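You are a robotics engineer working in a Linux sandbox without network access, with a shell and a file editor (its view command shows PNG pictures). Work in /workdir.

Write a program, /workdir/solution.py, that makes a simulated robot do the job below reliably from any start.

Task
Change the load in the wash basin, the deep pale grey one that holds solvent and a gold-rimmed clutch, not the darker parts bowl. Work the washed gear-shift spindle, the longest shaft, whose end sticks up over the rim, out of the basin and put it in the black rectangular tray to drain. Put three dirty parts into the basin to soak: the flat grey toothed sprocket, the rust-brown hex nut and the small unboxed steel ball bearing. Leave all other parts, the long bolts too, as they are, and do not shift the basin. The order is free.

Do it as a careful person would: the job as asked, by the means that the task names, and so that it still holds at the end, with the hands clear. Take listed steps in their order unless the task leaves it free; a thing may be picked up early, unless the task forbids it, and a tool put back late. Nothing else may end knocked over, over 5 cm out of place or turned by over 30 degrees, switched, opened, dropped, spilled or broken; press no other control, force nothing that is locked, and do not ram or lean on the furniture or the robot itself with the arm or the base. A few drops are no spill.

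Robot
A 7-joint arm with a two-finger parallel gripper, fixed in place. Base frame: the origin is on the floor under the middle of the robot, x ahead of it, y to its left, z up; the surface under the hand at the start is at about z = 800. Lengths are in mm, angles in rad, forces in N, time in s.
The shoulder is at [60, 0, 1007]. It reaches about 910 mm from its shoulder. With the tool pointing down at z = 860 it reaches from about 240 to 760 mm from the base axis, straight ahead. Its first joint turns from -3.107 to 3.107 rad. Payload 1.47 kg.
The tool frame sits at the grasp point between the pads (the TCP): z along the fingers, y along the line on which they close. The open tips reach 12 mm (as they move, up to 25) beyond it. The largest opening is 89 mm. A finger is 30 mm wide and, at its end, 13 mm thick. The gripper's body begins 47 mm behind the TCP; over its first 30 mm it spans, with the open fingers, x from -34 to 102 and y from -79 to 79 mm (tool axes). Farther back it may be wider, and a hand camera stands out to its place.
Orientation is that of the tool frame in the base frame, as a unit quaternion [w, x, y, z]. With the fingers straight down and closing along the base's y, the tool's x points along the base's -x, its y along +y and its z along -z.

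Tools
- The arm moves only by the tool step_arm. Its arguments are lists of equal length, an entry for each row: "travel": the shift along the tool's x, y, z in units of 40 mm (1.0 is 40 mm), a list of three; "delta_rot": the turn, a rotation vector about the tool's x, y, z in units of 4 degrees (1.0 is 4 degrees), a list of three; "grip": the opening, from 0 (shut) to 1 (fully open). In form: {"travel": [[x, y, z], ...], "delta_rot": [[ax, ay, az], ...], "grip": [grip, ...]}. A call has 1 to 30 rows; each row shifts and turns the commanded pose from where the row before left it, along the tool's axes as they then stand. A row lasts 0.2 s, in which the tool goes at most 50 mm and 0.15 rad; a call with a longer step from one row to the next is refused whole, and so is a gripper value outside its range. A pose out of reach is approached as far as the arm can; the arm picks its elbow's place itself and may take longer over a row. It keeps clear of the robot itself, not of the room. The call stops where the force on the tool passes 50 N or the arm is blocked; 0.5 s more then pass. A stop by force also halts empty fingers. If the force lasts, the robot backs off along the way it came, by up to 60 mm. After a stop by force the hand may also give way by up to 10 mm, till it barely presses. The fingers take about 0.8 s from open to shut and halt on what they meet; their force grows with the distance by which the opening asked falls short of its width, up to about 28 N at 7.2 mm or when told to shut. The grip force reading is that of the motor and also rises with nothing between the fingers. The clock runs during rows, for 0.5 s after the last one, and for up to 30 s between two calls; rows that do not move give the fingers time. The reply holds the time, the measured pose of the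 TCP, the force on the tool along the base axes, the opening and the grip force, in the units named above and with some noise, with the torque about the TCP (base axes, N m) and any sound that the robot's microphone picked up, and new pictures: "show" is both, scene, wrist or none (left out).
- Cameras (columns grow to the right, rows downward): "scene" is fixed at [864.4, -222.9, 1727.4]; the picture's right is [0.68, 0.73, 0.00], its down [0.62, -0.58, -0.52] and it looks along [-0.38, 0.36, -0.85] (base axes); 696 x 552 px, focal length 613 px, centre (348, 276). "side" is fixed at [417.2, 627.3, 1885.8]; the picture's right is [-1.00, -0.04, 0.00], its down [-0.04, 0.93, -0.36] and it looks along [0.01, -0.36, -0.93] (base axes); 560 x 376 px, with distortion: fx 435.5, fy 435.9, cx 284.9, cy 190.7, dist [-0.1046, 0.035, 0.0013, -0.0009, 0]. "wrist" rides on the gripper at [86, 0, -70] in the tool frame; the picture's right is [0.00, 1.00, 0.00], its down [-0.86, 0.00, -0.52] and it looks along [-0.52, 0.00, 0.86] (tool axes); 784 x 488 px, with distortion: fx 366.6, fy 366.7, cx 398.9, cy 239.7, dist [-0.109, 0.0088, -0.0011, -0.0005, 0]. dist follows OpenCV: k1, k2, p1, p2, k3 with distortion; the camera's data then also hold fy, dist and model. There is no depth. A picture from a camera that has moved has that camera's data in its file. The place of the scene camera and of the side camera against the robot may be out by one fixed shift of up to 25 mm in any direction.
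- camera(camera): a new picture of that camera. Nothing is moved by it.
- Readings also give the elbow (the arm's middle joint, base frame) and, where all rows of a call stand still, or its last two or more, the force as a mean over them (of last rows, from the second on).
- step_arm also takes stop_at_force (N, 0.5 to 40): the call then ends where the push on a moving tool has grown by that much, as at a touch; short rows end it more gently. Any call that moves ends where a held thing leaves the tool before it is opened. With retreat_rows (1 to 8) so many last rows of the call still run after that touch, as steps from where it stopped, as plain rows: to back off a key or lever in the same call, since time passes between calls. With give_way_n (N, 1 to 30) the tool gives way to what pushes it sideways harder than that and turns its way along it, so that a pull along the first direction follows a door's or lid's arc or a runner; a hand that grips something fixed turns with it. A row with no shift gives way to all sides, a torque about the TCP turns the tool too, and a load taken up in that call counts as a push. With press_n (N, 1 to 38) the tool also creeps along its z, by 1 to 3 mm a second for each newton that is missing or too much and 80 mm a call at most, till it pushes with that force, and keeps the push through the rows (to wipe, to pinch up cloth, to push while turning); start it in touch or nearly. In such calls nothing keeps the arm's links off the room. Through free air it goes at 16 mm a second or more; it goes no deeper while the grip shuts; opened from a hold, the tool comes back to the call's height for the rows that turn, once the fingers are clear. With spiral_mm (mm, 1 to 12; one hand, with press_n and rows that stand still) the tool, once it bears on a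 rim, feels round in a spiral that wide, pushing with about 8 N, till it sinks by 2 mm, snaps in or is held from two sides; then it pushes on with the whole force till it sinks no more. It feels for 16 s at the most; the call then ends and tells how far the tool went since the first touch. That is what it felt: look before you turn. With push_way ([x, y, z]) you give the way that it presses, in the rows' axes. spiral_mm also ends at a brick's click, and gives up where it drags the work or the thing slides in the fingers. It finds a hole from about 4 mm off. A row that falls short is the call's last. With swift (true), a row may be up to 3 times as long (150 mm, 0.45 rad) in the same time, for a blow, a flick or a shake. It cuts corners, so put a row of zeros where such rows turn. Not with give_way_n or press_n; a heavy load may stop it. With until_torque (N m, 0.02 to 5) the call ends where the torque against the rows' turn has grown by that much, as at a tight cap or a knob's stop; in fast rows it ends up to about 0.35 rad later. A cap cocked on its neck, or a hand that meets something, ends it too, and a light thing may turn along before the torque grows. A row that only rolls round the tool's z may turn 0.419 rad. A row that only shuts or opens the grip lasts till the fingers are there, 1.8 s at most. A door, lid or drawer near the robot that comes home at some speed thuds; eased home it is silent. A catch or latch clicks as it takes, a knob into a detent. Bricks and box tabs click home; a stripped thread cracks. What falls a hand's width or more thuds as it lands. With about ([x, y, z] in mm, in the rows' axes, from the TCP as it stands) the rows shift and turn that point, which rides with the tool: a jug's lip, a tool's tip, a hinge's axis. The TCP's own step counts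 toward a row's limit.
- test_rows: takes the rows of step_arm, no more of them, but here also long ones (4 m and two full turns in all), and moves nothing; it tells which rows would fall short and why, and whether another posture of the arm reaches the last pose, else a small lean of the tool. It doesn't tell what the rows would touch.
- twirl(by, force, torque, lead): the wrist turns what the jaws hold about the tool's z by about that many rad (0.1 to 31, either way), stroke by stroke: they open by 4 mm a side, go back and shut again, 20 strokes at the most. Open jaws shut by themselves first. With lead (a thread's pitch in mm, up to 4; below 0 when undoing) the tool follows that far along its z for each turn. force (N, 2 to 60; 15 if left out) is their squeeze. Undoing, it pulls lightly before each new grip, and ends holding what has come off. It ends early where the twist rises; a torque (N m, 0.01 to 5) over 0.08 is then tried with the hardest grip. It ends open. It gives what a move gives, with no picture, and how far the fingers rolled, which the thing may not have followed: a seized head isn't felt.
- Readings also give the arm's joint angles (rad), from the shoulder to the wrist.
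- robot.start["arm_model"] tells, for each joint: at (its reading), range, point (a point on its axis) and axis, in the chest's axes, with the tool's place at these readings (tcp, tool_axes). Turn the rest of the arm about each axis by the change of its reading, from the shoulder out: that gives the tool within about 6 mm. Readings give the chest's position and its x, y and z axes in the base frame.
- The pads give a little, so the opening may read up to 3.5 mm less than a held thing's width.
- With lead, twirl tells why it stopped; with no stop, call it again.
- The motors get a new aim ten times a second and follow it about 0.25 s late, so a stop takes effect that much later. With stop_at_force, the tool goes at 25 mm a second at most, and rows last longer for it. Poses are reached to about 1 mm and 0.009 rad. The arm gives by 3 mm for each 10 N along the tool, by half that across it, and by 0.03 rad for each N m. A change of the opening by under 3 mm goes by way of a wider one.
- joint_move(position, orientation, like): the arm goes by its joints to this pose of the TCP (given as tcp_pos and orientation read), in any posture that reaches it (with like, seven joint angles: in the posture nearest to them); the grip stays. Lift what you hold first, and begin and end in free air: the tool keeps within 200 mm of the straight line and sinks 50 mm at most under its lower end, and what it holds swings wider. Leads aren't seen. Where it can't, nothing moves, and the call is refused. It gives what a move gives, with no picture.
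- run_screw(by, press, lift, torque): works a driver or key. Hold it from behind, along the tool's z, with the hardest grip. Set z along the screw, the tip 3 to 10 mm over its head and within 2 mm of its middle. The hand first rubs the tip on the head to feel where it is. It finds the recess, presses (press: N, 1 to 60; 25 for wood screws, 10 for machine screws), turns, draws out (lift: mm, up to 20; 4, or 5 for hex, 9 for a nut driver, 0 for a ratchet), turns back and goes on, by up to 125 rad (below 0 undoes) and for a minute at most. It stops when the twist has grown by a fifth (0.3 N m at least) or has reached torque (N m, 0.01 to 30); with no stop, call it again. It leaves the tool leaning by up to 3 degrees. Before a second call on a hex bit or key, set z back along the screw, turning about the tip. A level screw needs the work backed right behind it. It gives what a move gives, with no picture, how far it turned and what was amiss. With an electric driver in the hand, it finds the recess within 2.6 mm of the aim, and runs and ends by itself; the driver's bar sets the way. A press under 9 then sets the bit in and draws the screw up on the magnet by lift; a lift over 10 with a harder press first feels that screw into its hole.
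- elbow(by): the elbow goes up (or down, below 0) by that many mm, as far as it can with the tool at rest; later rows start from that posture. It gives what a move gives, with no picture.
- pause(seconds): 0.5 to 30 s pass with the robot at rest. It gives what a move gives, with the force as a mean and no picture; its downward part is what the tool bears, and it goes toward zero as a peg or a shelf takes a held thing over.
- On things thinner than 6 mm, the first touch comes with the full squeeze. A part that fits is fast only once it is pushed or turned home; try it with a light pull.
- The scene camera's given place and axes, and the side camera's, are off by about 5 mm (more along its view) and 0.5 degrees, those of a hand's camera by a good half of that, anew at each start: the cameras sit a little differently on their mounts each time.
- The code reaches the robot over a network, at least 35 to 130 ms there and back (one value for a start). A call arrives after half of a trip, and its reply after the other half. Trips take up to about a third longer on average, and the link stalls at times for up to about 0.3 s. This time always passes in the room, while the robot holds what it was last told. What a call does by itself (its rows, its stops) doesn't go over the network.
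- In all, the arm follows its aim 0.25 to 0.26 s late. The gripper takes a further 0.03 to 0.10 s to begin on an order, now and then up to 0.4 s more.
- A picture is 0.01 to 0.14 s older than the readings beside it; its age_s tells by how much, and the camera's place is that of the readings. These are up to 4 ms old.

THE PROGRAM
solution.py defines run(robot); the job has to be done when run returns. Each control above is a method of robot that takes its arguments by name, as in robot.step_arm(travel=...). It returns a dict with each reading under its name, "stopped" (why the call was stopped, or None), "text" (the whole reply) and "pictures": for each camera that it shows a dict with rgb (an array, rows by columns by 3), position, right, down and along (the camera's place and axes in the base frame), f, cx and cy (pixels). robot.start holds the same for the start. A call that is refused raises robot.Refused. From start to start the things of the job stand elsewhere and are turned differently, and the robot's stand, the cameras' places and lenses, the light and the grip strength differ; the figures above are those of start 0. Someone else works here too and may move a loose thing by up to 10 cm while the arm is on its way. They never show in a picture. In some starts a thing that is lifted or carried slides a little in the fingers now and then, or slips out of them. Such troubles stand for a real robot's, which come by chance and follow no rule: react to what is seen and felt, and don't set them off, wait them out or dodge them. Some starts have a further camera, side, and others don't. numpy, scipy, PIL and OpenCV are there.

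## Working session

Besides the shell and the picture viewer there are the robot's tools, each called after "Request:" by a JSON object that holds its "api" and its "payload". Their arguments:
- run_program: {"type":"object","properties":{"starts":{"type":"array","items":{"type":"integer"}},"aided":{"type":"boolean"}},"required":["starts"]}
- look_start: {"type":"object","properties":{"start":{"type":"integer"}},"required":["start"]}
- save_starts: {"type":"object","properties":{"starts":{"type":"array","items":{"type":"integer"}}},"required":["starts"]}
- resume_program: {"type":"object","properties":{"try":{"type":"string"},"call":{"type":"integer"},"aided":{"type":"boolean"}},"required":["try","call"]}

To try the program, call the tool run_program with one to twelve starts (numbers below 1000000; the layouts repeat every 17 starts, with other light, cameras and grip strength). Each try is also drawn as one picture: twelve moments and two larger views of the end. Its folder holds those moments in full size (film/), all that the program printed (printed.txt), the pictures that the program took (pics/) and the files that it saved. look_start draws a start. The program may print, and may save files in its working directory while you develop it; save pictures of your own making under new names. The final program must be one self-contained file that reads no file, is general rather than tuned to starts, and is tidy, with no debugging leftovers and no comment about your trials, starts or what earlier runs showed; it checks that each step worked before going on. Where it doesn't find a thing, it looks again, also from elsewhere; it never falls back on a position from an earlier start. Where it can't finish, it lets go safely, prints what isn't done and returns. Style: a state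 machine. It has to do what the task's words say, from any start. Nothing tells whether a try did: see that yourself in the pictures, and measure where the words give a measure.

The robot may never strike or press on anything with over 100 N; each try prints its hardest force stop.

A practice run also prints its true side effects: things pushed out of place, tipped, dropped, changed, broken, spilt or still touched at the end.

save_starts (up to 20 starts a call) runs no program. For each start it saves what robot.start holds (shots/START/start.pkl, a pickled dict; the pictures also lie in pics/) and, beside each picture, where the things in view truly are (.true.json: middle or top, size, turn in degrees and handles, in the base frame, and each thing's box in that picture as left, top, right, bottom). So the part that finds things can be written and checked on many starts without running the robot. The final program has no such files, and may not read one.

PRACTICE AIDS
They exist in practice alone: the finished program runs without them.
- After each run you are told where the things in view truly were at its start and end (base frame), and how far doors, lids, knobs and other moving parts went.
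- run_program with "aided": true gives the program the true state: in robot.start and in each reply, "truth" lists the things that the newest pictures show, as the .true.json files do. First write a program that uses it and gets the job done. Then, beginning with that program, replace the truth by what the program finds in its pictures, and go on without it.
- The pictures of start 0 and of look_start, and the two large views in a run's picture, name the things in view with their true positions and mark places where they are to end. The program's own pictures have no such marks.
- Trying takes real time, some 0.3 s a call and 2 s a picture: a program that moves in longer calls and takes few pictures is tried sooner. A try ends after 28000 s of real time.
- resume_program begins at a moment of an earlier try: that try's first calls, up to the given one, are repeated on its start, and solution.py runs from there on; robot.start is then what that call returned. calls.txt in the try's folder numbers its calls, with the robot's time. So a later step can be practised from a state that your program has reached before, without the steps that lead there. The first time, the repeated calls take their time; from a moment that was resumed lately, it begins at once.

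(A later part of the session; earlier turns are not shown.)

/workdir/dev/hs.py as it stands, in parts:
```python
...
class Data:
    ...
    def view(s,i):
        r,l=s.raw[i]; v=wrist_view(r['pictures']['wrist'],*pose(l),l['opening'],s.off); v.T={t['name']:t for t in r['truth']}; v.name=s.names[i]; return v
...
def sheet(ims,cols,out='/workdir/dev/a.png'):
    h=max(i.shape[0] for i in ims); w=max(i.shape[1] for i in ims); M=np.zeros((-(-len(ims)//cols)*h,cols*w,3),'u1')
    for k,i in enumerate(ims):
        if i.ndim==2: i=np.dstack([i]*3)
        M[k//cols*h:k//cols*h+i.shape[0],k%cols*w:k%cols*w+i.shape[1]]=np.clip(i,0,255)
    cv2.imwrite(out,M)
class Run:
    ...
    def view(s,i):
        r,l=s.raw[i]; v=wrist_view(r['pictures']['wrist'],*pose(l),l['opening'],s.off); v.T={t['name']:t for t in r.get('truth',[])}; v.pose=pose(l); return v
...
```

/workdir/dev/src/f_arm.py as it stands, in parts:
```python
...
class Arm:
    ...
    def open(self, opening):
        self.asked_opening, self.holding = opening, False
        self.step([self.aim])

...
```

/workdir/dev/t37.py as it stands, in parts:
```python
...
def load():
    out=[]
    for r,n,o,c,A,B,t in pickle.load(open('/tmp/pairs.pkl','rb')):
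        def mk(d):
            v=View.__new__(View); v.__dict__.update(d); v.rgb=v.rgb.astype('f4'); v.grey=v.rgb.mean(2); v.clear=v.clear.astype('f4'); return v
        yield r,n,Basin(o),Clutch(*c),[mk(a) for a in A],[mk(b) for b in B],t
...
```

```bash
cd /workdir/dev; cat src/g_job.py; cat tail.py lg.sh build.sh
```

```text
# ---------------------------------------------------------------- the job

SPINDLE = "spindle"
ATTEMPTS = 9
NOTHING = np.zeros((0, 3))
BASIN_EYES = np.array([(-45, 85, 300), (-60, -10, 310), (-10, -90, 300)])
TRAY_EYES = np.array([(-60, 70, 360), (60, 0, 360), (-60, -70, 360)])
PART_EYES = np.array([(70, 50, 230), (70, -50, 230)])
FALLEN_PART_EYES = np.array([(-10, -140, 220), (-70, 0, 230), (-10, 140, 220), (150, 0, 220)])


class State(Enum):
    SURVEY = auto()
    FIND_TRAY = auto()
    FIND_BASIN = auto()
    CHOOSE = auto()
    FIND_SPINDLE = auto()
    GRASP_SPINDLE = auto()
    LIFT_SPINDLE = auto()
    LAY_SPINDLE = auto()
    CHECK_SPINDLE = auto()
    SEARCH_SPINDLE = auto()
    FIND_PART = auto()
    FIND_FALLEN_PART = auto()
    GRASP_PART = auto()
    DRAG_PART = auto()
    CARRY_PART = auto()
    RELEASE_PART = auto()
    CHECK_PART = auto()
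    SEARCH_PART = auto()
    RECOVER = auto()
    GIVE_UP = auto()
    FINISH = auto()
    END = auto()


class Job:
    """The state machine. Each state is the method of its name, which returns the next state."""

    def __init__(self, robot):
        self.arm = Arm(robot)
        self.bench = Bench(np.add(robot.start["chest position"], robot.start["arm_model"]["point"][1]))
        self.waiting, self.done, self.soaking = [SPINDLE, *PARTS], [], {}
        self.visits, self.surveys = Counter(), 0
        self.overviews, self.before_grasp, self.leads, self.spots = [], [], [], []
        self.basins = self.trays = self.basin_views = self.tray_views = self.part_views = None
        self.near = self.spindle = self.centre = self.axis = self.things = None
        self.failed_grips, self.confirmed = [], False
        self.load = self.way_in = self.way_on = self.berth = None

    def run(self):
        state = State.SURVEY
        while state is not State.END:
            self.visits[state] += 1
            if self.visits[state] > ATTEMPTS:
                state = State.GIVE_UP
            try:
                state = getattr(self, state.name.lower())()
            except Slipped:
                state = self.after_slip()
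            except (Hindered, self.arm.robot.Refused):
                state = State.END if state is State.FINISH else State.RECOVER
        for item in (SPINDLE, *PARTS):
            if item not in self.done:
                print("Not done: the spindle is not in the tray." if item is SPINDLE
                      else f"Not done: the {item.name} is not in the basin.")

    @property
    def item(self):
        return self.waiting[0]

    def next_item(self, done):
        item = self.waiting.pop(0)
        if done:
            self.done.append(item)
        self.visits.clear()
        self.failed_grips, self.before_grasp, self.leads, self.spots, self.near = [], [], [], [], None

    # ------------------------------------------------------------ shared moves

    def go(self, pose, load=NOTHING, pace=35.0, guard=None):
        """Up, across and down to a pose; with a guard (N), a touch on the way down is a hindrance."""
        arm = self.arm
        up, *across = self.bench.crossing(arm.aim, pose, np.vstack([hand_shape(arm.opening), load]))
        if abs(arm.joints[2]) > 0.6:
            arm.follow([up], pace)
            self.settle_upright(up)
        arm.follow([up, *across] + ([] if guard else [pose]), pace)
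        if guard and arm.follow([pose], 5, guard):
            raise Hindered

    def settle_upright(self, pose):
        self.arm.settle(pose, [self.bench.outward(pose[0]), 0, 0, -self.bench.twist(*pose)])

    def go_to_look(self, pose):
        self.arm.asked_opening = FULL_OPENING
        self.go(pose)
        self.settle_upright(pose)

    def look_from(self, pose):
        self.go_to_look(pose)
        return self.arm.look()

    def look_round(self, target, eyes, state, side=0.0):
        """Poses round a target, turned to a side, each with its view; they move on with each visit to a state."""
        side += (0, 25, -25)[(self.visits[state] - 1) % 3]
        poses = [self.bench.vantage(target, *eye) for eye in eyes @ turned(side * UP).T]
        return [(pose, self.look_from(pose)) for pose in poses]

    def look_again(self, seen):
        return [(pose, self.look_from(pose)) for pose, _ in seen]

    def changes_near(self, place, seen):
        """Those of some earlier views that are nearest to a place, taken anew and showing only what has changed."""
        nearest = sorted(seen, key=lambda pair: np.linalg.norm((pair[1].eye - place)[:2]))
        return [self.look_from(pose).where_changed(earlier) for pose, earlier in nearest[:5]]

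    def measure_tray(self):
        """Takes the tray's views anew and fits it to them, since it rocks with its load."""
        self.tray_views = self.look_again(self.tray_views)
        tray, score = self.bench.tray.refit(views_of(self.tray_views))
        if score > 0.3:
            self.bench.tray = tray

    def hover(self, pose, opening):
        """Brings the fingers in line with a grasp, and gives the view from there."""
        place, axes = pose
        self.way_in = [(place - 70 * axes[:, 2], axes), pose]
        self.arm.asked_opening = opening
        self.go(self.way_in[0], guard=5)
        self.arm.settle(self.way_in[0])
        return self.arm.look()

    def back_off(self, opening):
        """Lets go, and draws the fingers back and up."""
        self.arm.open(opening)
        self.arm.shift(20 * UP - 40 * self.arm.aim[1][:, 2], 10)

    def put_back(self):
        """Sets what is held down where it was picked up."""
        arm = self.arm
        if np.linalg.norm((arm.aim[0] - self.way_in[-1][0])[:2]) > 60:
            self.go(self.way_in[0], self.load, 20)
        arm.follow([pose for pose in self.way_in[:-1] if pose[0][2] < arm.aim[0][2]] + self.way_in[-1:], 4, guard=4)
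        self.back_off(min(arm.opening + 12, FULL_OPENING))

    # ------------------------------------------------------------ getting to know the bench

    def survey(self):
        """Looks over the whole bench, from other places each time."""
        bench, turn = self.bench, (0, 14, -14)[self.surveys % 3]
        self.surveys += 1
        poses = [bench.vantage(bench.shoulder * [1, 1, 0] + radius * heading(compass + turn) + BENCH * UP, ahead, 0, above)
                 for radius, ahead, above, compasses in ((380, 20, 430, (-40, 0, 40)), (750, -65, 480, (28, 0, -28)))
                 for compass in compasses]
        if not self.overviews:
            self.arm.roll_back()
        shots = []
        for pose in poses:
            self.go_to_look(pose)
            shots.append(self.arm.shot())
        self.arm.camera_offset = camera_offset(shots)
        views = [wrist_view(*shot, FULL_OPENING, self.arm.camera_offset) for shot in shots]
        self.overviews = list(zip(poses, views))
        self.basins, self.trays = basin_candidates(views)[:3], tray_candidates(views)
        return State.FIND_TRAY

    def find_tray(self):
        for guess in self.trays:
            self.tray_views = self.look_round(guess.origin, TRAY_EYES, State.FIND_TRAY)
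            tray, score = guess.refit(views_of(self.tray_views), 4)
            if score > 0.3:
                self.bench.tray = tray
                return State.FIND_BASIN
        return State.SURVEY

    def find_basin(self):
        for guess in self.basins:
            self.basin_views = self.look_round(guess.origin, BASIN_EYES, State.FIND_BASIN)
            basin, score = guess.refit(views_of(self.basin_views))
            clutch = find_clutch(views_of(self.basin_views), basin) if score > 0.2 else None
            if clutch:
                self.bench.basin, self.bench.clutch, self.basins = basin, clutch, [basin]
                return State.CHOOSE
        return State.SURVEY

    def choose(self):
        """Takes up the first thing that is still to do."""
        if not self.waiting:
            return State.FINISH
        if self.bench.clutch is None:
            return State.SURVEY
        if self.item is SPINDLE:
            self.leads.append(self.bench.basin.origin)
            return State.FIND_SPINDLE
        self.leads = part_leads(self.item, views_of(self.overviews + self.tray_views), self.bench.basin)
        return State.FIND_PART

    # ------------------------------------------------------------ the spindle

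    def find_spindle(self):
        """Looks closely at each place where the spindle may lie; away from its first place it must show clearly."""
        bench = self.bench
        while self.leads:
            lead = self.leads.pop(0) * [1, 1, 0] + BENCH * UP
            if self.spindle is None and self.visits[State.FIND_SPINDLE] == 1:
                views = views_of(self.basin_views)
            else:
                views = views_of(self.look_round(lead, BASIN_EYES, State.FIND_SPINDLE))
                if bench.basin.encloses(lead):
                    bench.clutch = find_clutch(views, bench.basin) or bench.clutch
            spindle = find_spindle([view.without(*bench.tray.walls()) for view in views], lead, 130,
                                   0.25 if self.near is None else 0.31)
            if spindle is None:
                continue
            if bench.tray.holds(spindle.bones()):
                self.next_item(done=True)
                return State.FIND_BASIN
            chart = bench.chart(spindle.point(Spindle.COLLAR), 120)
            self.things = Clutter(chart, clutter(chart, views) & (spindle.gap(chart.places) > 8))
            self.spindle, self.leads = spindle, [spindle.point(Spindle.LENGTH / 2)]
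            return State.GRASP_SPINDLE
        return State.SEARCH_SPINDLE

    def grasp_spindle(self):
        arm, bench, spindle = self.arm, self.bench, self.spindle
        place, axes, room = bench.spindle_grasp(spindle, 30, self.things)
        if room < 1:
            return State.FIND_SPINDLE
        held = Spindle((spindle.origin - place) @ axes, axes.T @ spindle.axes)
        self.load = held.bones()
        self.way_on, _ = bench.way_up(place, axes, 17, self.load, Spindle.RADIUS + 1)
        chart = bench.chart(bench.tray.origin, 200)
        self.berth = bench.tray_berth(held, 34, Clutter(chart, clutter(chart, views_of(self.tray_views))))
        if not spindle.shown_by(self.hover((place, axes), 30)):
            return State.FIND_SPINDLE
        if arm.follow(self.way_in[1:], 4, guard=4):
            arm.shift(-1.5 * axes[:, 2], 2)
        if np.linalg.norm(arm.pose[0] - place) < 6:
            arm.shut()
            if 9 < arm.opening < 21:
                self.way_in = self.way_on[::-1] + [arm.aim]
                return State.LIFT_SPINDLE
            arm.open(30)
        arm.follow(self.way_in[:1], 10)
        return State.FIND_SPINDLE

    def lift_spindle(self):
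        """Works the spindle out between the clutch and the wall, giving way to what it meets."""
        arm, way = self.arm, self.way_on
        for _ in range(4):
            if not arm.follow(way, 4, guard=6):
                return State.LAY_SPINDLE
            height = arm.aim[0][2]
            aside = 3 * unit(np.multiply(arm.reading["wrist_force"], [1, 1, 0]))
            arm.shift(aside - 2 * UP, 2)
            way = [(place + aside, axes) for place, axes in way if place[2] > height] or way[-1:]
        self.put_back()
        return State.FIND_SPINDLE

    def lay_spindle(self):
        arm, (place, axes) = self.arm, self.berth
        sagging = self.load @ turned([0, -25 * np.sign(self.load[0, 0]), 0]).T
        arm.follow(self.bench.crossing(arm.aim, self.berth, np.vstack([self.load, sagging])), 20)
        arm.settle(arm.aim)
        if not self.bench.tray.shown_by(arm.look()):
            self.put_back()
            return State.SURVEY
        if not arm.follow([(place + 12 * UP, axes)], 5, guard=6):
            arm.follow([(place - 25 * UP, axes)], 2.5, guard=2)
        self.near, self.leads = place, [place]
        self.back_off(34)
        return State.CHECK_SPINDLE

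    def check_spindle(self):
        tray = self.bench.tray
        changes = [self.look_from(pose).where_changed(earlier) for pose, earlier in self.tray_views]
        spindle = find_spindle(changes, tray.origin, 220, 0.25)
        if spindle is None:
            return State.FIND_SPINDLE
        if not tray.holds(spindle.bones()):
            self.leads = [spindle.point(Spindle.LENGTH / 2)]
            return State.FIND_SPINDLE
        self.next_item(done=True)
        return State.FIND_BASIN

    def search_spindle(self):
        """Looks for the spindle in the basin, and wherever the bench has changed."""
        basin = self.bench.basin
        near = basin.origin if self.near is None else self.near
        self.leads = [basin.origin, *spindle_leads(self.changes_near(near, self.overviews), basin, near)]
        return State.FIND_SPINDLE

    # ------------------------------------------------------------ the dirty parts

    def look_at_part(self, lead, eyes, state):
        """Views round a place, from the side away from the basin if that is near; and the surface there."""
        bench = self.bench
        foot = lead * [1, 1, 0] + bench.support(lead) * UP
        side = bearing_of(foot - bench.basin.origin) - bench.outward(foot) if bench.basin.radius_of(foot) < 190 else 0.0
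        self.part_views = self.look_round(foot + self.item.thickness * UP, eyes, state, side)
        return views_of(self.part_views), foot

    def note_part(self, centre, axis):
        """Notes how the part lies and what lies round it, and tells how to get hold of it."""
        if self.near is None or np.linalg.norm(centre - self.near) > 15:
            self.failed_grips = []
        self.centre, self.axis, self.near, self.leads = centre, axis, centre, [centre]
        chart = self.bench.chart(centre, 75)
        beside = np.linalg.norm((chart.places - centre)[..., :2], axis=-1) > self.item.width / 2 + 5
        self.things = Clutter(chart, clutter(chart, views_of(self.part_views)) & beside)
        return State.GRASP_PART if len(self.failed_grips) < 3 else State.DRAG_PART

    def find_part(self):
        """Looks closely at each place where the part may lie flat."""
        part, bench = self.item, self.bench
        while self.leads:
            lead = self.leads.pop(0)
            if self.near is None or bench.support(lead) > BENCH:
                self.measure_tray()
            views, foot = self.look_at_part(lead, PART_EYES, State.FIND_PART)
            score, top = locate_part(part, views, foot + part.thickness * UP, 35 if self.near is None else 110)
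            centre = top - part.thickness / 2 * UP
            moved = np.inf if self.near is None else np.linalg.norm(centre - self.near)
            if score > (part.plausible if moved < 250 else part.convincing) and not bench.basin.encloses(centre):
                self.confirmed = moved < 3
                state = self.note_part(centre, UP)
                return state if np.linalg.norm((centre - foot)[:2]) < 35 else State.FIND_PART
        return State.FIND_FALLEN_PART if self.spots and part.rim else State.SEARCH_PART

    def find_fallen_part(self):
        """Looks from four sides at each spot where the part may stand on edge or lean on something."""
        while self.spots:
            views, foot = self.look_at_part(self.spots.pop(0), FALLEN_PART_EYES, State.FIND_FALLEN_PART)
            score, centre, axis = fallen_part(self.item, views, foot, 22)
            if score > 0.21 and not self.bench.basin.encloses(centre):
                self.spots, self.confirmed = [centre], True
                return self.note_part(centre, axis)
        return State.SEARCH_PART

    def grasp_part(self):
        arm, bench, part, centre = self.arm, self.bench, self.item, self.centre
        top = centre + part.thickness / 2 * UP
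        foot = centre * [1, 1, 0] + max(bench.support(centre), top[2] - part.thickness - 8) * UP
        opening, place, axes, room = bench.part_grasp(part, foot, self.axis, self.things, self.failed_grips)
        if room < 1:
            return State.DRAG_PART
        self.failed_grips.append(axes[:, 1])
        self.before_grasp = self.part_views + self.tray_views + self.basin_views
        give = (tip_reach(opening) - tip_reach(part.width)) * axes[:, 2]
        self.load = (centre + part.shape(self.axis) - place - give) @ axes
        floor = Chart(bench.basin.origin + 10 * UP, 100, 1.0)
        self.way_on = bench.soaking_path(part, self.load, floor, basin_floor(floor, views_of(self.basin_views), self.soaking))
        score, seen = sightings(part, self.hover((place, axes), opening), top, 25, 0.5)[0]
        if not self.confirmed and (score < 0.6 * part.plausible or np.linalg.norm(seen - top) > 4):
            self.failed_grips.pop()
            return State.FIND_PART
        if not arm.follow([(place - 7 * axes[:, 2], axes)], 5, guard=3):
            arm.follow([(place + 6 * axes[:, 2], axes)], 1.5, guard=2.5)
        if arm.pose[0][2] - place[2] + foot[2] < top[2] - 3:
            arm.shift(give, 5)
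            arm.shut()
            if part.narrowest < arm.opening < part.width + 3:
                self.way_in[-1], self.failed_grips = arm.aim, []
                return State.CARRY_PART
            arm.open(opening)
        arm.follow(self.way_in[:1], 15)
        return State.FIND_PART

    def drag_part(self):
        """Draws a part that the fingers cannot get round into the open, under their tips."""
        arm = self.arm
        place, axes, shift, room = self.bench.part_drag(self.item, self.centre + self.item.thickness / 2 * UP, self.things)
        if room < 1:
            return State.GIVE_UP
        self.hover((place, axes), 0.0)
        arm.follow([(place - 8 * axes[:, 2], axes)], 5, guard=3)
        if arm.follow([(place + 8 * axes[:, 2], axes)], 1.5, guard=2.5) and abs(arm.pose[0][2] - place[2]) < 8:
            arm.wipe(shift, 4)
        arm.shift(-60 * axes[:, 2], 15)
        self.failed_grips = []
        return State.FIND_PART

    def carry_part(self):
        arm, bench = self.arm, self.bench
        arm.follow(bench.way_off(np.vstack([hand_shape(arm.opening), self.load]), *arm.aim), 25)
        self.go(self.way_on[0], self.load, 25)
        arm.settle(self.way_on[0])
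        if bench.basin.shown_by(arm.look()):
            return State.RELEASE_PART
        self.put_back()
        return State.SURVEY

    def release_part(self):
        arm, way = self.arm, self.way_on
        if arm.follow(way[1:], 5, guard=3):
            arm.shift(3 * UP, 3)
        self.near, self.leads = arm.aim[0], []
        arm.open(self.item.width + RELEASE_PLAY)
        arm.follow([pose for pose in way[:0:-1] if pose[0][2] > self.near[2] + 2] + way[:1], 10)
        return State.CHECK_PART

    def check_part(self):
        """Whether something of the part's size is new on the basin's floor."""
        basin, earlier = self.bench.basin, self.basin_views
        self.basin_views = self.look_again(earlier)
        place, change = newcomer(self.item, basin, views_of(self.basin_views), views_of(earlier))
        if change > 0.12:
            if basin.encloses(place) and place[2] < BENCH + 45:
                self.soaking[self.item] = place
                self.next_item(done=True)
                return State.CHOOSE
            self.leads.insert(0, place)
        return State.FIND_PART

    def search_part(self):
        """Looks for the part where things have changed since the grasp, or since the survey; else surveys anew."""
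        turn = self.visits[State.SEARCH_PART] % 3
        if self.near is None or turn == 0:
            return State.SURVEY
        changes = self.changes_near(self.near, self.before_grasp if turn == 1 and self.before_grasp else self.overviews)
        self.leads = part_leads(self.item, changes, self.bench.basin)
        self.spots = changed_spots(self.item, changes, self.bench.basin, self.near)
        return State.FIND_PART

    # ------------------------------------------------------------ setbacks and the end

    def after_slip(self):
        self.near = self.arm.pose[0]
        if self.item is SPINDLE:
            basin = self.bench.basin
            self.leads = [basin.origin if basin.radius_of(self.near) < Basin.RIM else self.near]
            return State.FIND_SPINDLE
        self.leads, self.spots = [self.near + np.clip(self.centre - self.near, -40, 40)], []
        del self.visits[State.SEARCH_PART]
        return State.CHECK_PART if self.bench.basin.radius_of(self.near) < 200 else State.FIND_PART

    def recover(self):
        """Gets the hand free and empty after a hindered move."""
        if self.arm.holding:
            self.put_back()
        else:
            self.arm.shift(-20 * self.arm.aim[1][:, 2], 5, guard=10)
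        return State.FIND_PART if self.leads and self.item is not SPINDLE else State.CHOOSE

    def give_up(self):
        """Sets down whatever is held and goes on to the next thing."""
        if self.bench.clutch is None:
            return State.FINISH
        self.next_item(done=False)
        if self.arm.holding:
            with contextlib.suppress(Hindered, Slipped):
                self.arm.shift((BENCH - self.arm.aim[0][2]) * UP, 4, guard=3)
            self.back_off(min(self.arm.opening + 12, FULL_OPENING))
        return State.FIND_BASIN if self.waiting else State.FINISH

    def finish(self):
        self.go_to_look(self.bench.vantage(self.bench.shoulder * [1, 1, 0] + [400, 0, BENCH], 0, 0, 430))
        return State.END


def views_of(seen):
    return [view for _, view in seen]


def run(robot):
    Job(robot).run()


# ======================================================= DEV ONLY
import pickle, time, traceback
np.set_printoptions(precision=2, suppress=True, linewidth=220)
_NOW = ['', '']
def log(*a):
    with open('log.txt', 'a') as f: print(*a, file=f)
_truth = {}
def _wrap(name):
    f = globals()[name]
    def g(*a, **k):
        t0 = time.process_time(); r = f(*a, **k)
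        extra = getattr(g, 'score', '')
        log(f'    {name}', [round(time.process_time() - t0, 1)], str(r).replace('\n', '')[:330], extra); return r
    globals()[name] = g
for _n in ('camera_offset', 'find_spindle', 'locate_part', 'part_leads', 'find_clutch', 'newcomer', 'spindle_leads', 'changed_spots', 'fallen_part'): _wrap(_n)
def _wrapm(cls, name, show):
    f = getattr(cls, name)
    def g(self, *a, **k):
        t0 = time.process_time(); r = f(self, *a, **k); log(f'    {name}', [round(time.process_time() - t0, 1)], *show(self, r)); return r
    setattr(cls, name, g)
_step = Arm.step
def _s(self, poses, **k):
    try: _step(self, poses, **k)
    finally:
        if 'stop_at_force' in k or len(poses) < 3: log('          err', self.pose[0] - self.aim[0], turn_between(self.aim[1], self.pose[1]))
Arm.step = _s
_wrapm(Basin, 'refit', lambda s, r: (s.origin, r[0].origin, round(r[1], 2)))
_wrapm(Tray, 'refit', lambda s, r: (s.origin, r[0].origin, r[0].axes[:, 2], round(r[1], 2)))
_wrapm(Bench, 'spindle_grasp', lambda s, r: (r[0], r[1][:, 2], r[2]))
_wrapm(Bench, 'tray_berth', lambda s, r: (r[0], r[1][:, 2]))
for _c in (Basin, Tray, Spindle): _wrapm(_c, 'shown_by', lambda s, r: (type(s).__name__, r))
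_wrapm(Bench, 'part_grasp', lambda s, r: (r[0], r[1], r[2][:, 2], r[2][:, 0], round(r[3], 1)))
_wrapm(Bench, 'part_drag', lambda s, r: (r[0], r[1][:, 2], r[2], round(r[3], 1)))
_wrapm(Bench, 'way_off', lambda s, r: (r[-1][0] - r[0][0],))
_wrapm(Bench, 'soaking_path', lambda s, r: (repr(r[-1][0] + 24 * r[-1][1][:, 2] - s.basin.origin), r[-1][1][:, 2], len(r)))
for _t in State:
    if _t is not State.END:
        def _mk(f, n):
            def g(self):
                _NOW[:] = [n, getattr(self.waiting[0], 'name', 'spindle') if self.waiting else '']
                log(n, self.arm.reading['t'], getattr(self.waiting[0], 'name', 'spindle') if self.waiting else ''); return f(self)
            return g
        setattr(Job, _t.name.lower(), _mk(getattr(Job, _t.name.lower()), _t.name))
class _Robot:
    def __init__(s, r): s.r = r; s.start = r.start; s.Refused = r.Refused; s.last = r.start; s.n = 0; s.calls = 0
    def rep(s, w, l):
        s.last = l; s.calls += 1
        x = [q for q in l['text'].split('\n') if not q.startswith(('t:', 'tcp', 'orie', 'wrist', 'ft_', 'open', 'finger', 'joint', 'elbow', 'chest', 'stop', 'truth'))]
        log('      .', s.calls, w, l['t'], l['tcp_pos'], 'F', l['wrist_force'], 'op', l['opening'], 'j3', l['joint angles'][2], (l['stopped'] or '')[:70], *x); return l
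    def step_arm(s, **k):
        cut = FAULT(s, k) if 'FAULT' in globals() else None
        if cut is not None:
            z = [[0, 0, 0]]
            n = min(cut + 3, len(k['grip'])); cut = n - 3
            s.r.step_arm(travel=k['travel'][:n], delta_rot=k['delta_rot'][:n], grip=[0] * cut + [min(1, (s.last['opening'] + 8) / 89)] * 3)
            l = dict(s.r.step_arm(travel=z, delta_rot=z, grip=[0])); l['stopped'] = 'INJECTED the held thing left the tool'; s.calls += 1
            return s.rep('fault', l)
        return s.rep(f"step{len(k['grip'])}" + (f"g{k['stop_at_force']}" if 'stop_at_force' in k else ''), s.r.step_arm(**k))
    def joint_move(s, **k):
        try: l = s.rep('jm', s.r.joint_move(**k)); log('          err', np.subtract(l['tcp_pos'], k['position']), l['joint angles']); return l
        except s.Refused as e: log('REFUSED', e); raise
    def camera(s, **k):
        r = s.r.camera(**k); s.calls += 1
        pickle.dump((r, s.last), open(f'{s.n:03d}_wrist.pkl', 'wb')); log('      pic', s.n); s.n += 1
        for t in r.get('truth', []):
            if t['name'] in ('gear-shift spindle', 'drain tray', 'front sprocket', 'wash basin', 'rusty nut', 'worn ball bearing') and np.abs(np.subtract(_truth.get(t['name'], 0), t['centre'])).max() > 1.5:
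                _truth[t['name']] = t['centre']; log('        TRUE', t['name'], t['centre'], t['yaw'], t['tilt'])
        return r
def run(robot):
    try: Job(_Robot(robot)).run()
    except Exception: log(traceback.format_exc()); print(traceback.format_exc())
#!/bin/bash
# lg.sh run from to : condensed log between two regexes
awk "/$2/{p=1} /$3/{if(p)exit} p" /workdir/runs/$1/log.txt | grep -v "err \[" | grep -v " jm " | grep -v "op 8[89]" | grep -v soaking_path | grep -v way_off | grep -v "shown_by.*True" | sed -e 's/np.float32//; s/array//g; s/  */ /g; s/stopped in row/STOP/; s/the force on the tool changed by as much.*/guard/; s/mean force.*//; s/j3 [-0-9.]*//' | awk '/^ pic/{printf "%s",$0; next} {print}' | cut -c1-${4:-170}
#!/bin/bash
cd /workdir/dev
cat src/[a-g]_*.py > /workdir/solution.py
[ "$1" = final ] || cat tail.py $1 >> /workdir/solution.py
python -m pyflakes /workdir/solution.py 2>/dev/null; python -c "import ast;ast.parse(open('/workdir/solution.py').read())"; wc -l /workdir/solution.py
```

```bash
cd /workdir/dev; ./lg.sh 019_start39 "CARRY_PART" "SURVEY" 230 | head -120; ls /workdir/runs/019_start39 | grep -v pkl
```

```text
CARRY_PART 201.1 sprocket
 . 93 step6 203.0 [444.4, 254.6, 933.5] F [-0.1, -0.4, -0.9] op 59.4  
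 . 94 step18 205.7 [614.5, 198.6, 941.9] F [-0.6, -1.7, -1.4] op 0.1  STOP 11: the held thing left the tool; the commanded pose is
CHECK_PART 205.7 sprocket
 pic 26 pic 27 pic 28 newcomer [2.8] (([689.86, 104.96, 884. ]), (0.025662655)) 
FIND_PART 215.6 sprocket
 pic 29 pic 30 pic 31 refit [1.9] [492.52 298.73 809.39] [492.47 298.92 809.49] [-0.02 0.05 1. ] 0.63
 pic 32 pic 33 locate_part [11.4] ((0.16836914), ([597.34, 152.05, 871.63])) 
SEARCH_PART 237.7 sprocket
 pic 34 pic 35 pic 36 pic 37 pic 38 part_leads [6.5] [([619.17, 229.03, 813. ])] 
 changed_spots [0.2] [([608.5, 212.6, 815. ]), ([456.5, 252.6, 815. ]), ([586.5, 454.6, 815. ]), ([370.5, 188.6, 815. ])] 
FIND_PART 269.2 sprocket
 pic 39 pic 40 locate_part [11.3] ((0.17536768), ([623.17, 122.67, 832.5 ])) 
FIND_FALLEN_PART 282.8 sprocket
 pic 41 pic 42 pic 43 pic 44 fallen_part [14.2] (0.24293292894428903, ([603.57, 224.95, 845.5 ]), ([-0.93, 0.04, 0.37])) 
GRASP_PART 308.1 sprocket
 part_grasp [3.0] 71.0 [609.07 216.53 852.73] [ 0.02 -0.05 -1. ] [ 0.54 -0.84 0.05] 4.6
 . 152 step13 336.1 [606.4, 218.1, 925.1] F [-0.1, -0.6, 0.9] op 70.5  
 . 153 step1g5 336.9 [607.3, 218.7, 921.7] F [0.0, 0.0, -0.5] op 70.5  
 pic 45 . 156 step13g3 341.1 [608.9, 216.6, 859.3] F [0.8, -0.3, -0.2] op 70.5  
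 . 157 step9g2.5 343.4 [609.3, 216.1, 847.5] F [-0.8, 0.4, -0.7] op 70.5  
 . 158 step1 344.2 [610.0, 216.8, 850.8] F [-0.1, -0.1, 0.6] op 70.5  
 . 159 step1 345.6 [607.5, 218.8, 853.6] F [-3.6, 3.0, 6.9] op 20.9  
 . 160 step1 347.9 [606.8, 218.8, 854.2] F [0.3, -0.3, -0.5] op 70.2  
 . 161 step5 349.5 [608.8, 216.6, 918.8] F [-0.3, -0.2, 0.3] op 70.2  
FIND_PART 349.5 sprocket
 pic 46 pic 47 pic 48 refit [1.9] [492.47 298.92 809.49] [480.81 299.4 811.49] [-0.02 0.04 1. ] 0.11
 pic 49 pic 50 locate_part [10.9] ((0.17320701), ([648.87, 122.2 , 827.41])) 
FIND_FALLEN_PART 368.4 sprocket
 pic 51 pic 52 pic 53 pic 54 fallen_part [13.4] (0.08411624096482442, ([627.37, 228.94, 861.83]), ([-0.87, -0.15, 0.47])) 
SEARCH_PART 395.0 sprocket
 pic 55 pic 56 pic 57 pic 58 pic 59 part_leads [6.3] [([591.05, 450.66, 813. ]), ([537.96, 38.07, 813. ]), ([380.51, 439.27, 813. ]), ([506.96, 34.07, 813. ])] 
 changed_spots [0.2] [([617.57, 138.95, 815. ]), ([551.57, 108.95, 815. ]), ([603.57, 224.95, 815. ]), ([625.57, 388.95, 815. ])] 
FIND_PART 431.8 sprocket
 pic 60 pic 61 pic 62 refit [2.1] [492.47 298.92 809.49] [480.77 298.82 813.34] [-0.03 0.03 1. ] 0.11
 pic 63 pic 64 locate_part [10.8] ((0.21422756), ([693.74, 469.03, 821.09])) 
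 pic 65 pic 66 locate_part [10.5] ((0.19477683), ([555.96, 80.57, 807. ])) 
 pic 67 pic 68 pic 69 refit [2.0] [492.47 298.92 809.49] [488.88 296.75 819.36] [-0. 0.09 1. ] 0.1
 pic 70 pic 71 locate_part [10.6] ((0.18661602), ([397.92, 516.35, 814.46])) 
 pic 72 pic 73 locate_part [10.9] ((0.15347213), ([539.92, 64.26, 803. ])) 
FIND_FALLEN_PART 526.6 sprocket
 pic 74 pic 75 pic 76 pic 77 fallen_part [12.9] (0.11703078176261864, ([606.97, 150.88, 852. ]), ([ 0.36, -0.85, 0.39])) 
 pic 78 pic 79 pic 80 pic 81 fallen_part [12.9] (0.07991477287313302, ([574.07, 96.23, 823.55]), ([ 0.25, -0.55, 0.8 ])) 
 pic 82 pic 83 pic 84 pic 85 fallen_part [12.5] (0.08423829819029059, ([571.88, 256.32, 862.18]), ([0.66, 0.02, 0.75])) 
 pic 86 pic 87 pic 88 pic 89 fallen_part [12.9] (0.06252775704169143, ([613.29, 406.29, 830.38]), ([-1. , -0.09, 0.01])) 
SEARCH_PART 638.4 sprocket
calls.txt
film
film.png
log.txt
pics
printed.txt
solution.py
```

```bash
cd /workdir/dev; cat hs.py; cat t21.py; cat /workdir/runs/019_start39/printed.txt
```

```text
import sys,glob,pickle,time,os
log=print
for f in sorted(glob.glob('/workdir/dev/src/[a-g]_*.py')): exec(compile(open(f).read(),f,'exec'))
from an1 import pose,spose
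np.set_printoptions(precision=2,suppress=True,linewidth=200)
RUNS=[f'005_start{s}' for s in (1,3,4,9,11,12,13,15)]
class Data:
    def __init__(s,run):
        s.run=run; s.F=sorted(glob.glob(f'/workdir/runs/{run}/*wrist.pkl')); s.raw=[pickle.load(open(f,'rb')) for f in s.F]
        s.names=[os.path.basename(f)[:-10] for f in s.F]
        s.off=camera_offset([(r['pictures']['wrist'],*pose(l)) for r,l in s.raw[:4]])
    def view(s,i):
        r,l=s.raw[i]; v=wrist_view(r['pictures']['wrist'],*pose(l),l['opening'],s.off); v.T={t['name']:t for t in r['truth']}; v.name=s.names[i]; return v
    def views(s,key): return [s.view(i) for i,n in enumerate(s.names) if key in n]
def draw(v,*sets,sc=1):
    im=cv2.resize(v.rgb[...,::-1].astype('u1'),None,fx=sc,fy=sc,interpolation=cv2.INTER_CUBIC)
    for P,col in zip(sets,((0,0,255),(0,255,0),(255,255,0),(255,0,255),(0,255,255))):
        for u in v.pixels(np.reshape(P,(-1,3))): cv2.circle(im,(int((u[0]+.5)*sc),int((u[1]+.5)*sc)),1,col,-1)
    return im
def sheet(ims,cols,out='/workdir/dev/a.png'):
    h=max(i.shape[0] for i in ims); w=max(i.shape[1] for i in ims); M=np.zeros((-(-len(ims)//cols)*h,cols*w,3),'u1')
    for k,i in enumerate(ims):
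        if i.ndim==2: i=np.dstack([i]*3)
        M[k//cols*h:k//cols*h+i.shape[0],k%cols*w:k%cols*w+i.shape[1]]=np.clip(i,0,255)
    cv2.imwrite(out,M)
class Run:
    def __init__(s,run):
        s.run=run; s.F=sorted(glob.glob(f'/workdir/runs/{run}/[0-9][0-9][0-9]_wrist.pkl')); s.raw=[pickle.load(open(f,'rb')) for f in s.F]
        s.off=camera_offset([(r['pictures']['wrist'],*pose(l)) for r,l in s.raw[:6]])
    def view(s,i):
        r,l=s.raw[i]; v=wrist_view(r['pictures']['wrist'],*pose(l),l['opening'],s.off); v.T={t['name']:t for t in r.get('truth',[])}; v.pose=pose(l); return v
    def views(s,*I): return [s.view(i) for i in I]
from hs import *
import re
def known(run):
    L=open(f'/workdir/runs/{run}/log.txt').read().split('\n'); R=Run(run); b=Bench(np.array([60,0,1007.]))
    R.b=b; R.L=L
    def pics(state,k=0,item=None):
        out=[];on=False
        for l in L:
            if re.match('[A-Z_]+ ',l):
                on=l.split()[0]==state and (item is None or item in l)
                if on: out.append([])
            elif on and l.strip().startswith('pic'): out[-1].append(int(l.split()[1]))
        return out[k]
    R.pics=pics
    b.tray=tray_candidates(R.views(*range(6)))[0].refit(R.views(*pics('FIND_TRAY')),4)[0]
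    V=R.views(*pics('FIND_BASIN')); b.basin=basin_candidates(R.views(*range(6)))[0].refit(V)[0]; b.clutch=find_clutch(V,b.basin)
    return R
if __name__=='__main__':
  ims=[]
  for run,item,p,k in (('008_start2','bearing',2,0),('008_start9','bearing',2,0),('008_start11','bearing',2,0),('008_start12','bearing',2,0)):
    R=known(run); b=R.b; V=R.views(*R.pics('FIND_PART',k,item)[-2:]); part=PARTS[p]
    c=np.array(V[0].T[['front sprocket','rusty nut','worn ball bearing'][p]]['centre']); _,top=locate_part(part,V,c+part.thickness/2*UP,35)
    chart=b.chart(top,120); m=clutter(chart,V)&(np.linalg.norm((chart.places-top)[...,:2],axis=-1)>part.width/2+4); th=Clutter(chart,m)
    foot=top*[1,1,0]+b.support(top)*UP; t=time.time(); op,pl,ax=b.part_grasp(part,foot,th,[])
    print(run,item,top,op,pl,ax[:,2],'tw %.0f'%b.twist(pl,ax),'room %.1f'%b.gap(placed(hand_shape(op),pl,ax)).min(),b.way_off(part,pl+15*UP,ax,th.bulky()),round(time.time()-t,1))
    im=V[0].read(V[0].rgb,chart.places)[...,::-1].copy(); m=th.bulky().taken; im[m]=im[m]*.5+[0,0,127]
    H=placed(hand_shape(op),pl,ax); 
    for q in H[H[:,2]<foot[2]+15]: cv2.circle(im,tuple((q-chart.places[0,0])[:2].round().astype(int)),1,(0,255,0),-1)
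    ims.append(cv2.resize(im[::-1],None,fx=1.4,fy=1.4))
  sheet(ims,4)
Not done: the sprocket is not in the basin.
```

```bash
cd /workdir/dev; cat > t55.py <<'E'
from hs import *
import sys
R=Run(sys.argv[1]); I=[int(a) for a in sys.argv[2:]]
ims=[]
for i in I:
    im=R.view(i).picture[...,::-1].copy(); cv2.putText(im,str(i),(10,30),0,1,(0,255,255),2); ims.append(im)
sheet(ims,2 if len(ims)<5 else 3)
E
python t55.py 019_start39 41 43 44 45 46 49
```

```text
(no output)
```

View /workdir/dev/a.png

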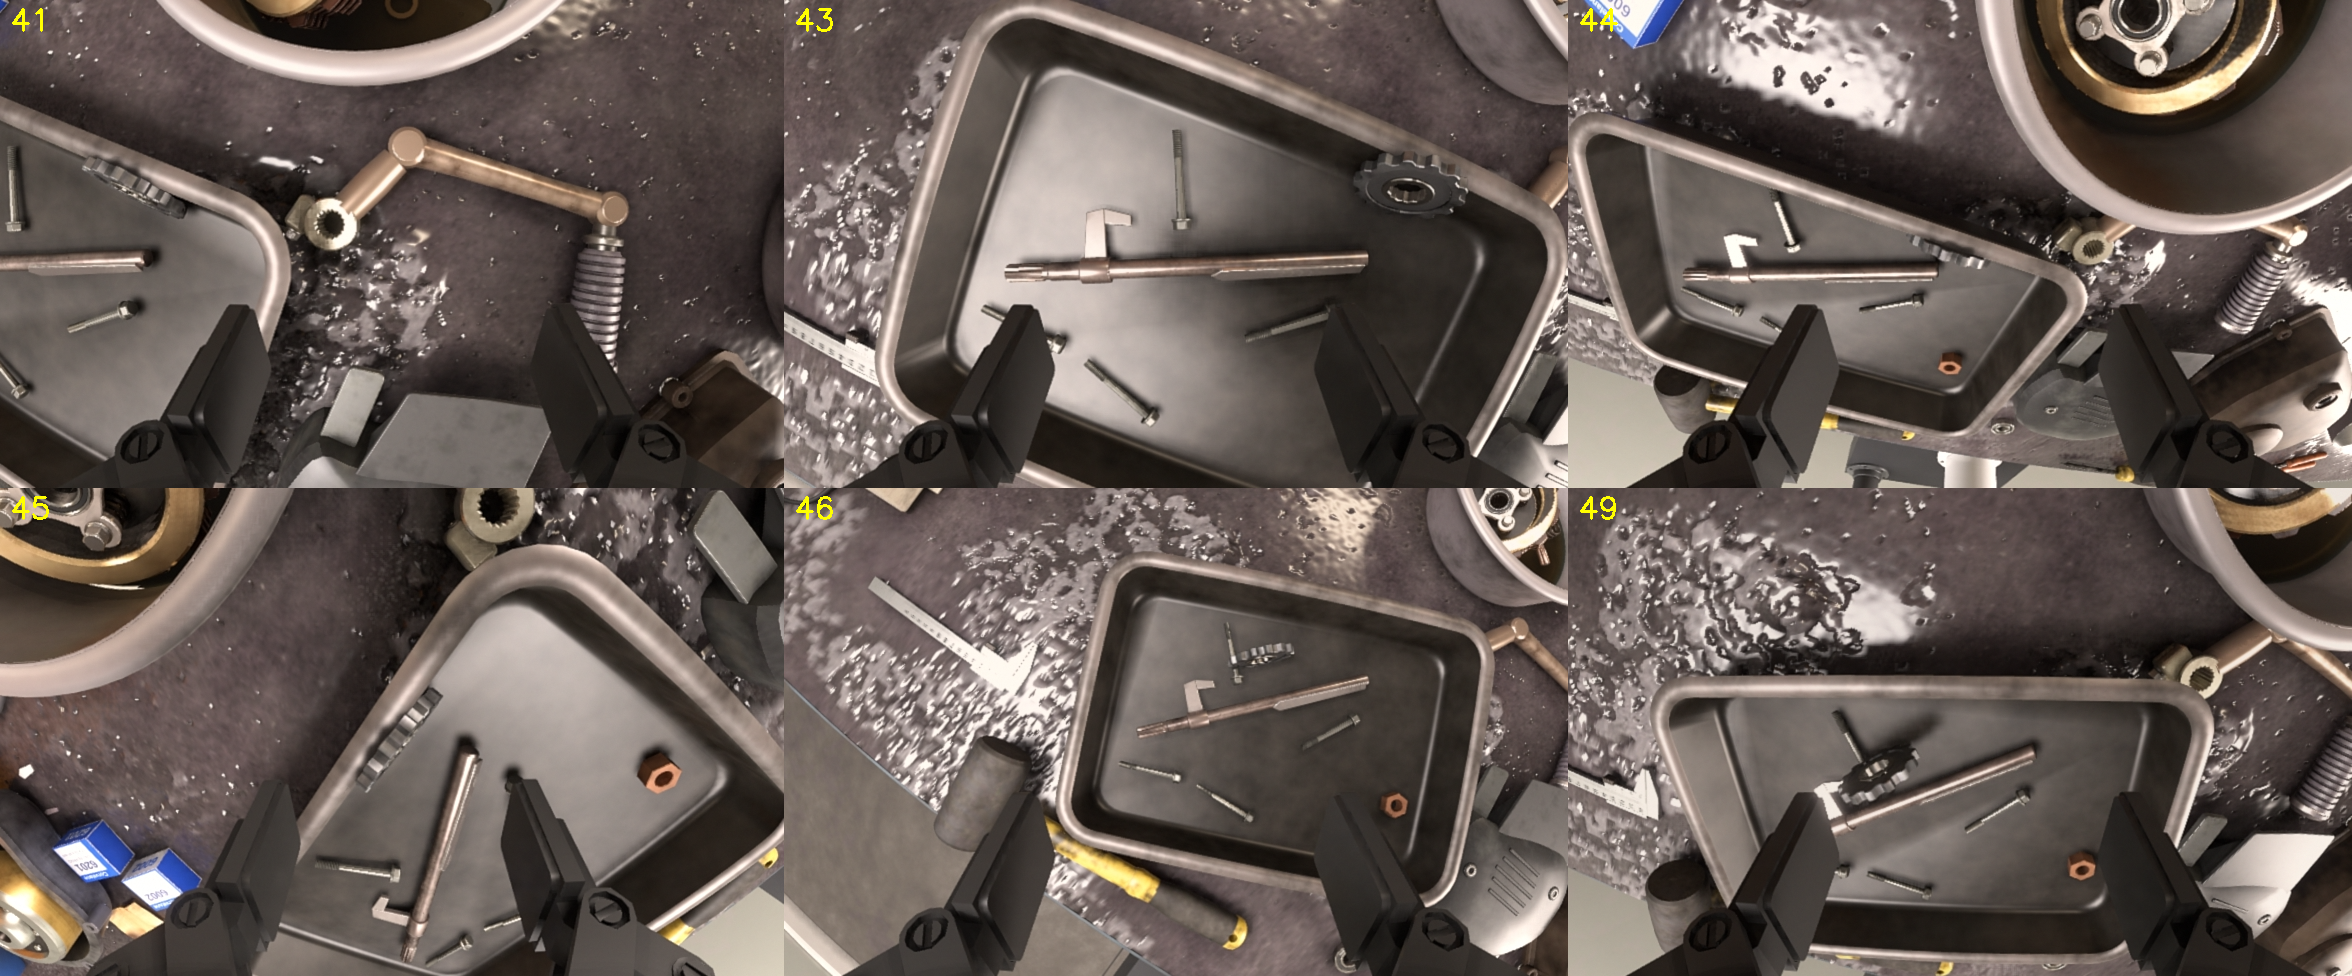

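```bash
cd /workdir/dev; cp -r src old/v5pre; cat f1.py; cat sumy.py; python sumy.py 013; python sumy.py 016; python - <<'E'
import json,glob
f=glob.glob('/workdir/shots/0/pics/*scene*.true.json')[0]
d=json.load(open(f)); d=d if isinstance(d,list) else d.get('things',d)
for t in d: print(t['name'],t['centre'],t.get('size'))
E
```

```text
import zlib
_done = set()
def FAULT(s, k):
    key = zlib.crc32(str(s.start['tcp_pos'] + s.start['joint angles'] + s.start['wrist_force']).encode())
    rnd = np.random.default_rng([key, len(_done), 1])
    state, item = _NOW
    n = len(k['grip'])
    if item in _done or k['grip'][0] > 0 or n < 5: return None
    early = rnd.uniform() < 0.4
    if state == 'LAY_SPINDLE' and n > 11:
        _done.add(item); return int(n * rnd.uniform(0.25, 0.7))
    if state == 'CARRY_PART' and (early or n > 11):
        _done.add(item); return max(1, int(n * rnd.uniform(0.05, 0.75))) if n > 11 else n - 3
import sys,re,glob,os
# one line for each run: the states passed, with the notable events
for d in sorted(glob.glob(f'/workdir/runs/{sys.argv[1]}_start*'),key=lambda d:int(d.split('start')[1])):
    out=[]; st=''
    for l in open(d+'/log.txt'):
        if re.match('[A-Z_]+ ',l) and not l.startswith('REFUSED'):
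            st=l.split()[0]
            if st in('SURVEY','RECOVER','GIVE_UP','SEARCH_PART','SEARCH_SPINDLE','DRAG_PART'): out.append(st)
            elif st=='GRASP_PART': out.append('G:'+l.split()[2][:3])
            elif st=='GRASP_SPINDLE': out.append('G:spin')
            elif st=='FIND_FALLEN_PART': out.append('FALLEN')
            elif st=='FIND_PART': out.append('f')
        elif 'left the tool' in l: out.append('SLIP@'+st[:5]+re.search(r'\[.*?\]',l).group(0).replace(' ',''))
        elif 'passed its limit' in l: out.append('HARD@'+st)
        elif 'out of reach' in l: out.append('REACH@'+st)
        elif 'Traceback' in l: out.append('CRASH')
        elif 'was ask' in l and st in('LIFT_SPINDLE','RELEASE_PART','GRASP_SPINDLE'): out.append('touch@'+st[:7])
        elif 'soaking_path' in l: out.append('h'+str(round(float(re.search(r'array\(\[(.*?)\]',l).group(1).split(',')[2]))))
        elif st=='RELEASE_PART' and 'mean force' in l:
            f=[float(x) for x in re.search(r'mean force: \[(.*?)\]',l).group(1).split(',')]; m=max(map(abs,f))
            if m>1.2: out.append(f'F{m:.1f}')
        if 'heard' in l: out.append('thud@'+st[:7])
    print(os.path.basename(d),' '.join(out))
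013_start17 SURVEY G:spin f G:spr h65 f G:bal h66 f G:hex h29
013_start19 SURVEY G:spin f G:spr h60 touch@RELEASE f G:bal h65 F2.2 f G:hex h23 f f G:hex h33
013_start20 SURVEY G:spin f G:spr h65 f G:bal h25 f G:hex h32
013_start22 SURVEY G:spin f G:spr h61 SLIP@CARRY[445.7,257.7,930.3] f G:spr h59 f f G:spr h58 f G:bal h69 F1.4 f G:hex h27
013_start25 SURVEY G:spin f G:spr h64 f G:bal h44 f G:hex h28
013_start28 SURVEY G:spin f G:spr h64 f G:bal h67 f G:hex h43
016_start34 SURVEY G:spin f G:spr
016_start35 SURVEY G:spin touch@LIFT_SP
016_start36 SURVEY G:spin
016_start37 SURVEY G:spin f G:spr h63 f G:bal h39 f G:hex h64
016_start38 SURVEY G:spin
016_start39 SURVEY G:spin f G:spr h60 f G:bal h75 f f G:bal h68 f SEARCH_PART f SEARCH_PART f SEARCH_PART SURVEY f SEARCH_PART GIVE_UP f G:hex h28
016_start40 SURVEY G:spin
016_start41 SURVEY G:spin f G:spr h62 f G:bal h66 f G:hex h64
016_start42 SURVEY G:spin f G:spr h62 f G:bal h39 f G:hex h61
016_start43 SURVEY G:spin f G:spr h64 f G:bal h40 f G:hex h30
016_start44 SURVEY G:spin f G:spr h62 f G:bal h45 f G:hex h64
016_start45 SURVEY G:spin f G:spr
gear-shift spindle [842.0, 205.0, 847.0] [230.0, 49.0, 18.0]
drain tray [492.0, 350.0, 833.0] [270.0, 350.0, 50.0]
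front sprocket [451.0, 304.0, 812.0] [60.0, 60.0, 7.0]
wash basin [804.0, 206.0, 846.0] [243.0, 243.0, 92.0]
rusty nut [444.0, 220.0, 814.0] [23.0, 23.0, 12.0]
worn ball bearing [252.0, 98.0, 804.0] [32.0, 32.0, 9.0]
sprocket cover [468.0, 51.0, 825.0] [177.0, 203.0, 50.0]
worn ball bearing inner race [252.0, 98.0, 804.0] None
long flange bolt [502.0, 296.0, 816.0] [62.0, 11.0, 12.0]
long flange bolt [417.0, 384.0, 811.0] [62.0, 11.0, 12.0]
kick-start lever boss [634.0, 164.0, 811.0] None
kick-start lever [647.0, 51.0, 815.0] [195.0, 123.0, 31.0]
clutch cover [510.0, -202.0, 842.0] [272.0, 255.0, 84.0]
long flange bolt [562.0, 397.0, 820.0] [62.0, 11.0, 12.0]
flat screwdriver [225.0, -150.0, 815.0] [214.0, 34.0, 31.0]
long flange bolt [433.0, 461.0, 812.0] [62.0, 11.0, 12.0]
```

```bash
cd /workdir/dev; for s in 35 45; do echo == $s; ./lg.sh 019_start$s "GRASP_PART.*ball" "RELEASE_PART" 200 | head -40; done
```

```text
== 35
GRASP_PART 265.0 ball bearing
 part_grasp [0.5] 43.0 [312.11 24.24 823.56] [ 0. 0. -1.] [ 0.7 -0.71 0. ] 42.2
 . 124 step9 279.4 [312.1, 24.1, 924.3] F [-0.7, 0.1, -0.9] op 42.8  
 . 125 step7g5 281.5 [312.2, 24.4, 893.1] F [0.0, -0.2, 0.4] op 42.8  
 pic 35 . 128 step13g3 285.8 [312.1, 24.0, 831.4] F [-0.3, -0.1, 0.4] op 42.8  
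 . 129 step9g2.5 287.9 [311.7, 24.3, 823.9] F [0.4, 0.1, 0.2] op 43.4  STOP 7: guard
 . 130 step1 288.7 [311.9, 24.3, 824.9] F [-0.3, 0.0, -0.1] op 42.9  
 . 131 step1 289.9 [311.8, 24.3, 824.8] F [0.1, 0.4, -0.1] op 0.0  
 . 132 step1 291.2 [312.0, 24.4, 824.9] F [-0.5, 0.0, -0.4] op 42.5  
 . 133 step5 292.8 [311.3, 23.7, 893.5] F [-0.6, 0.5, -0.3] op 42.5  
FIND_PART 292.8 ball bearing
 pic 36 pic 37 locate_part [11.1] ((0.76414156), ([339.89, 84.83, 808. ])) 
FIND_PART 299.8 ball bearing
 pic 38 pic 39 locate_part [10.9] ((0.7734008), ([339.63, 85.59, 808. ])) 
GRASP_PART 316.9 ball bearing
 part_grasp [0.4] 43.0 [328.71 84.25 823.56] [ 0. 0. -1.] [0.99 0.12 0. ] 21.3
 . 146 step5 337.7 [328.0, 85.4, 923.7] F [-0.3, -0.6, 0.6] op 42.8  
 . 147 step7g5 339.8 [328.4, 84.0, 894.2] F [-0.2, 0.4, 0.2] op 42.8  
 pic 40 . 150 step13g3 344.1 [328.3, 84.1, 831.3] F [0.4, 0.5, -0.6] op 42.8  
 . 151 step9g2.5 346.2 [328.8, 84.4, 823.9] F [-0.7, 0.0, 0.7] op 42.8  STOP 8: guard
 . 152 step1 347.1 [328.9, 84.0, 825.0] F [0.8, 0.0, 0.5] op 42.8  
 . 153 step1 348.3 [329.0, 84.1, 825.1] F [-0.1, -0.6, 0.2] op 31.7  
CARRY_PART 348.3 ball bearing
 . 154 step6 350.1 [327.9, 85.2, 937.9] F [-0.2, -0.3, 0.2] op 31.7  
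 . 155 step26 356.0 [831.7, 172.5, 940.1] F [0.1, 0.7, -0.5] op 31.7  
 pic 41
== 45
GRASP_PART 271.1 ball bearing
 part_grasp [0.5] 43.0 [362.73 2.62 823.56] [ 0. 0. -1.] [ 0.95 -0.33 0. ] 99.5
 . 126 step5 285.3 [362.1, 4.0, 924.1] F [0.4, 0.3, 0.6] op 43.4  
 . 127 step7g5 287.3 [363.3, 2.3, 893.7] F [0.2, -0.3, 0.5] op 43.4  
 pic 35 . 130 step13g3 291.7 [363.6, 2.5, 830.9] F [-0.4, -0.4, 0.8] op 43.4  
 . 131 step9g2.5 293.9 [362.3, 3.0, 823.7] F [0.5, -0.4, 0.9] op 43.4  STOP 8: guard
 . 132 step1 294.7 [362.4, 3.0, 825.0] F [0.0, -0.5, 0.0] op 43.4  
 . 133 step1 295.9 [362.5, 3.0, 825.0] F [-1.0, -0.2, -0.4] op 0.0  
 . 134 step1 297.4 [362.5, 3.1, 825.0] F [-0.7, -0.5, -0.4] op 43.2  
 . 135 step5 298.9 [362.5, 2.7, 894.1] F [0.2, 0.2, -0.8] op 43.2  
FIND_PART 298.9 ball bearing
 pic 36 pic 37 locate_part [11.2] ((0.8529012), ([294.66, 46.72, 809. ])) 
FIND_PART 305.1 ball bearing
 pic 38 pic 39 locate_part [11.3] ((0.8068733), ([294.66, 46.22, 809. ])) 
GRASP_PART 322.2 ball bearing
 part_grasp [0.5] 43.0 [294.66 46.22 823.56] [ 0. 0. -1.] [ 0.66 -0.75 0. ] 100.4
 . 148 step13 345.8 [294.2, 47.0, 923.5] F [0.6, -0.1, 0.1] op 42.6  
 . 149 step7g5 347.8 [294.6, 46.5, 893.6] F [-0.5, 0.8, 0.4] op 42.6  
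 pic 40 . 152 step13g3 352.1 [294.3, 45.6, 830.7] F [0.1, 1.0, 0.2] op 42.6  
 . 153 step9g2.5 354.2 [294.1, 46.1, 824.1] F [-0.2, 0.0, 0.4] op 42.6  STOP 7: guard
 . 154 step1 355.0 [294.0, 46.0, 825.4] F [0.0, -0.8, -0.3] op 42.6  
 . 155 step1 356.2 [294.0, 46.0, 825.4] F [-0.5, -0.3, 0.8] op 31.8  
CARRY_PART 356.2 ball bearing
 . 156 step8 358.5 [388.6, 73.6, 938.0] F [-0.1, 0.7, 0.1] op 31.8  
 . 157 step22 363.5 [772.1, 184.7, 957.2] F [-1.2, -0.1, 0.2] op 31.8  
 pic 41
```

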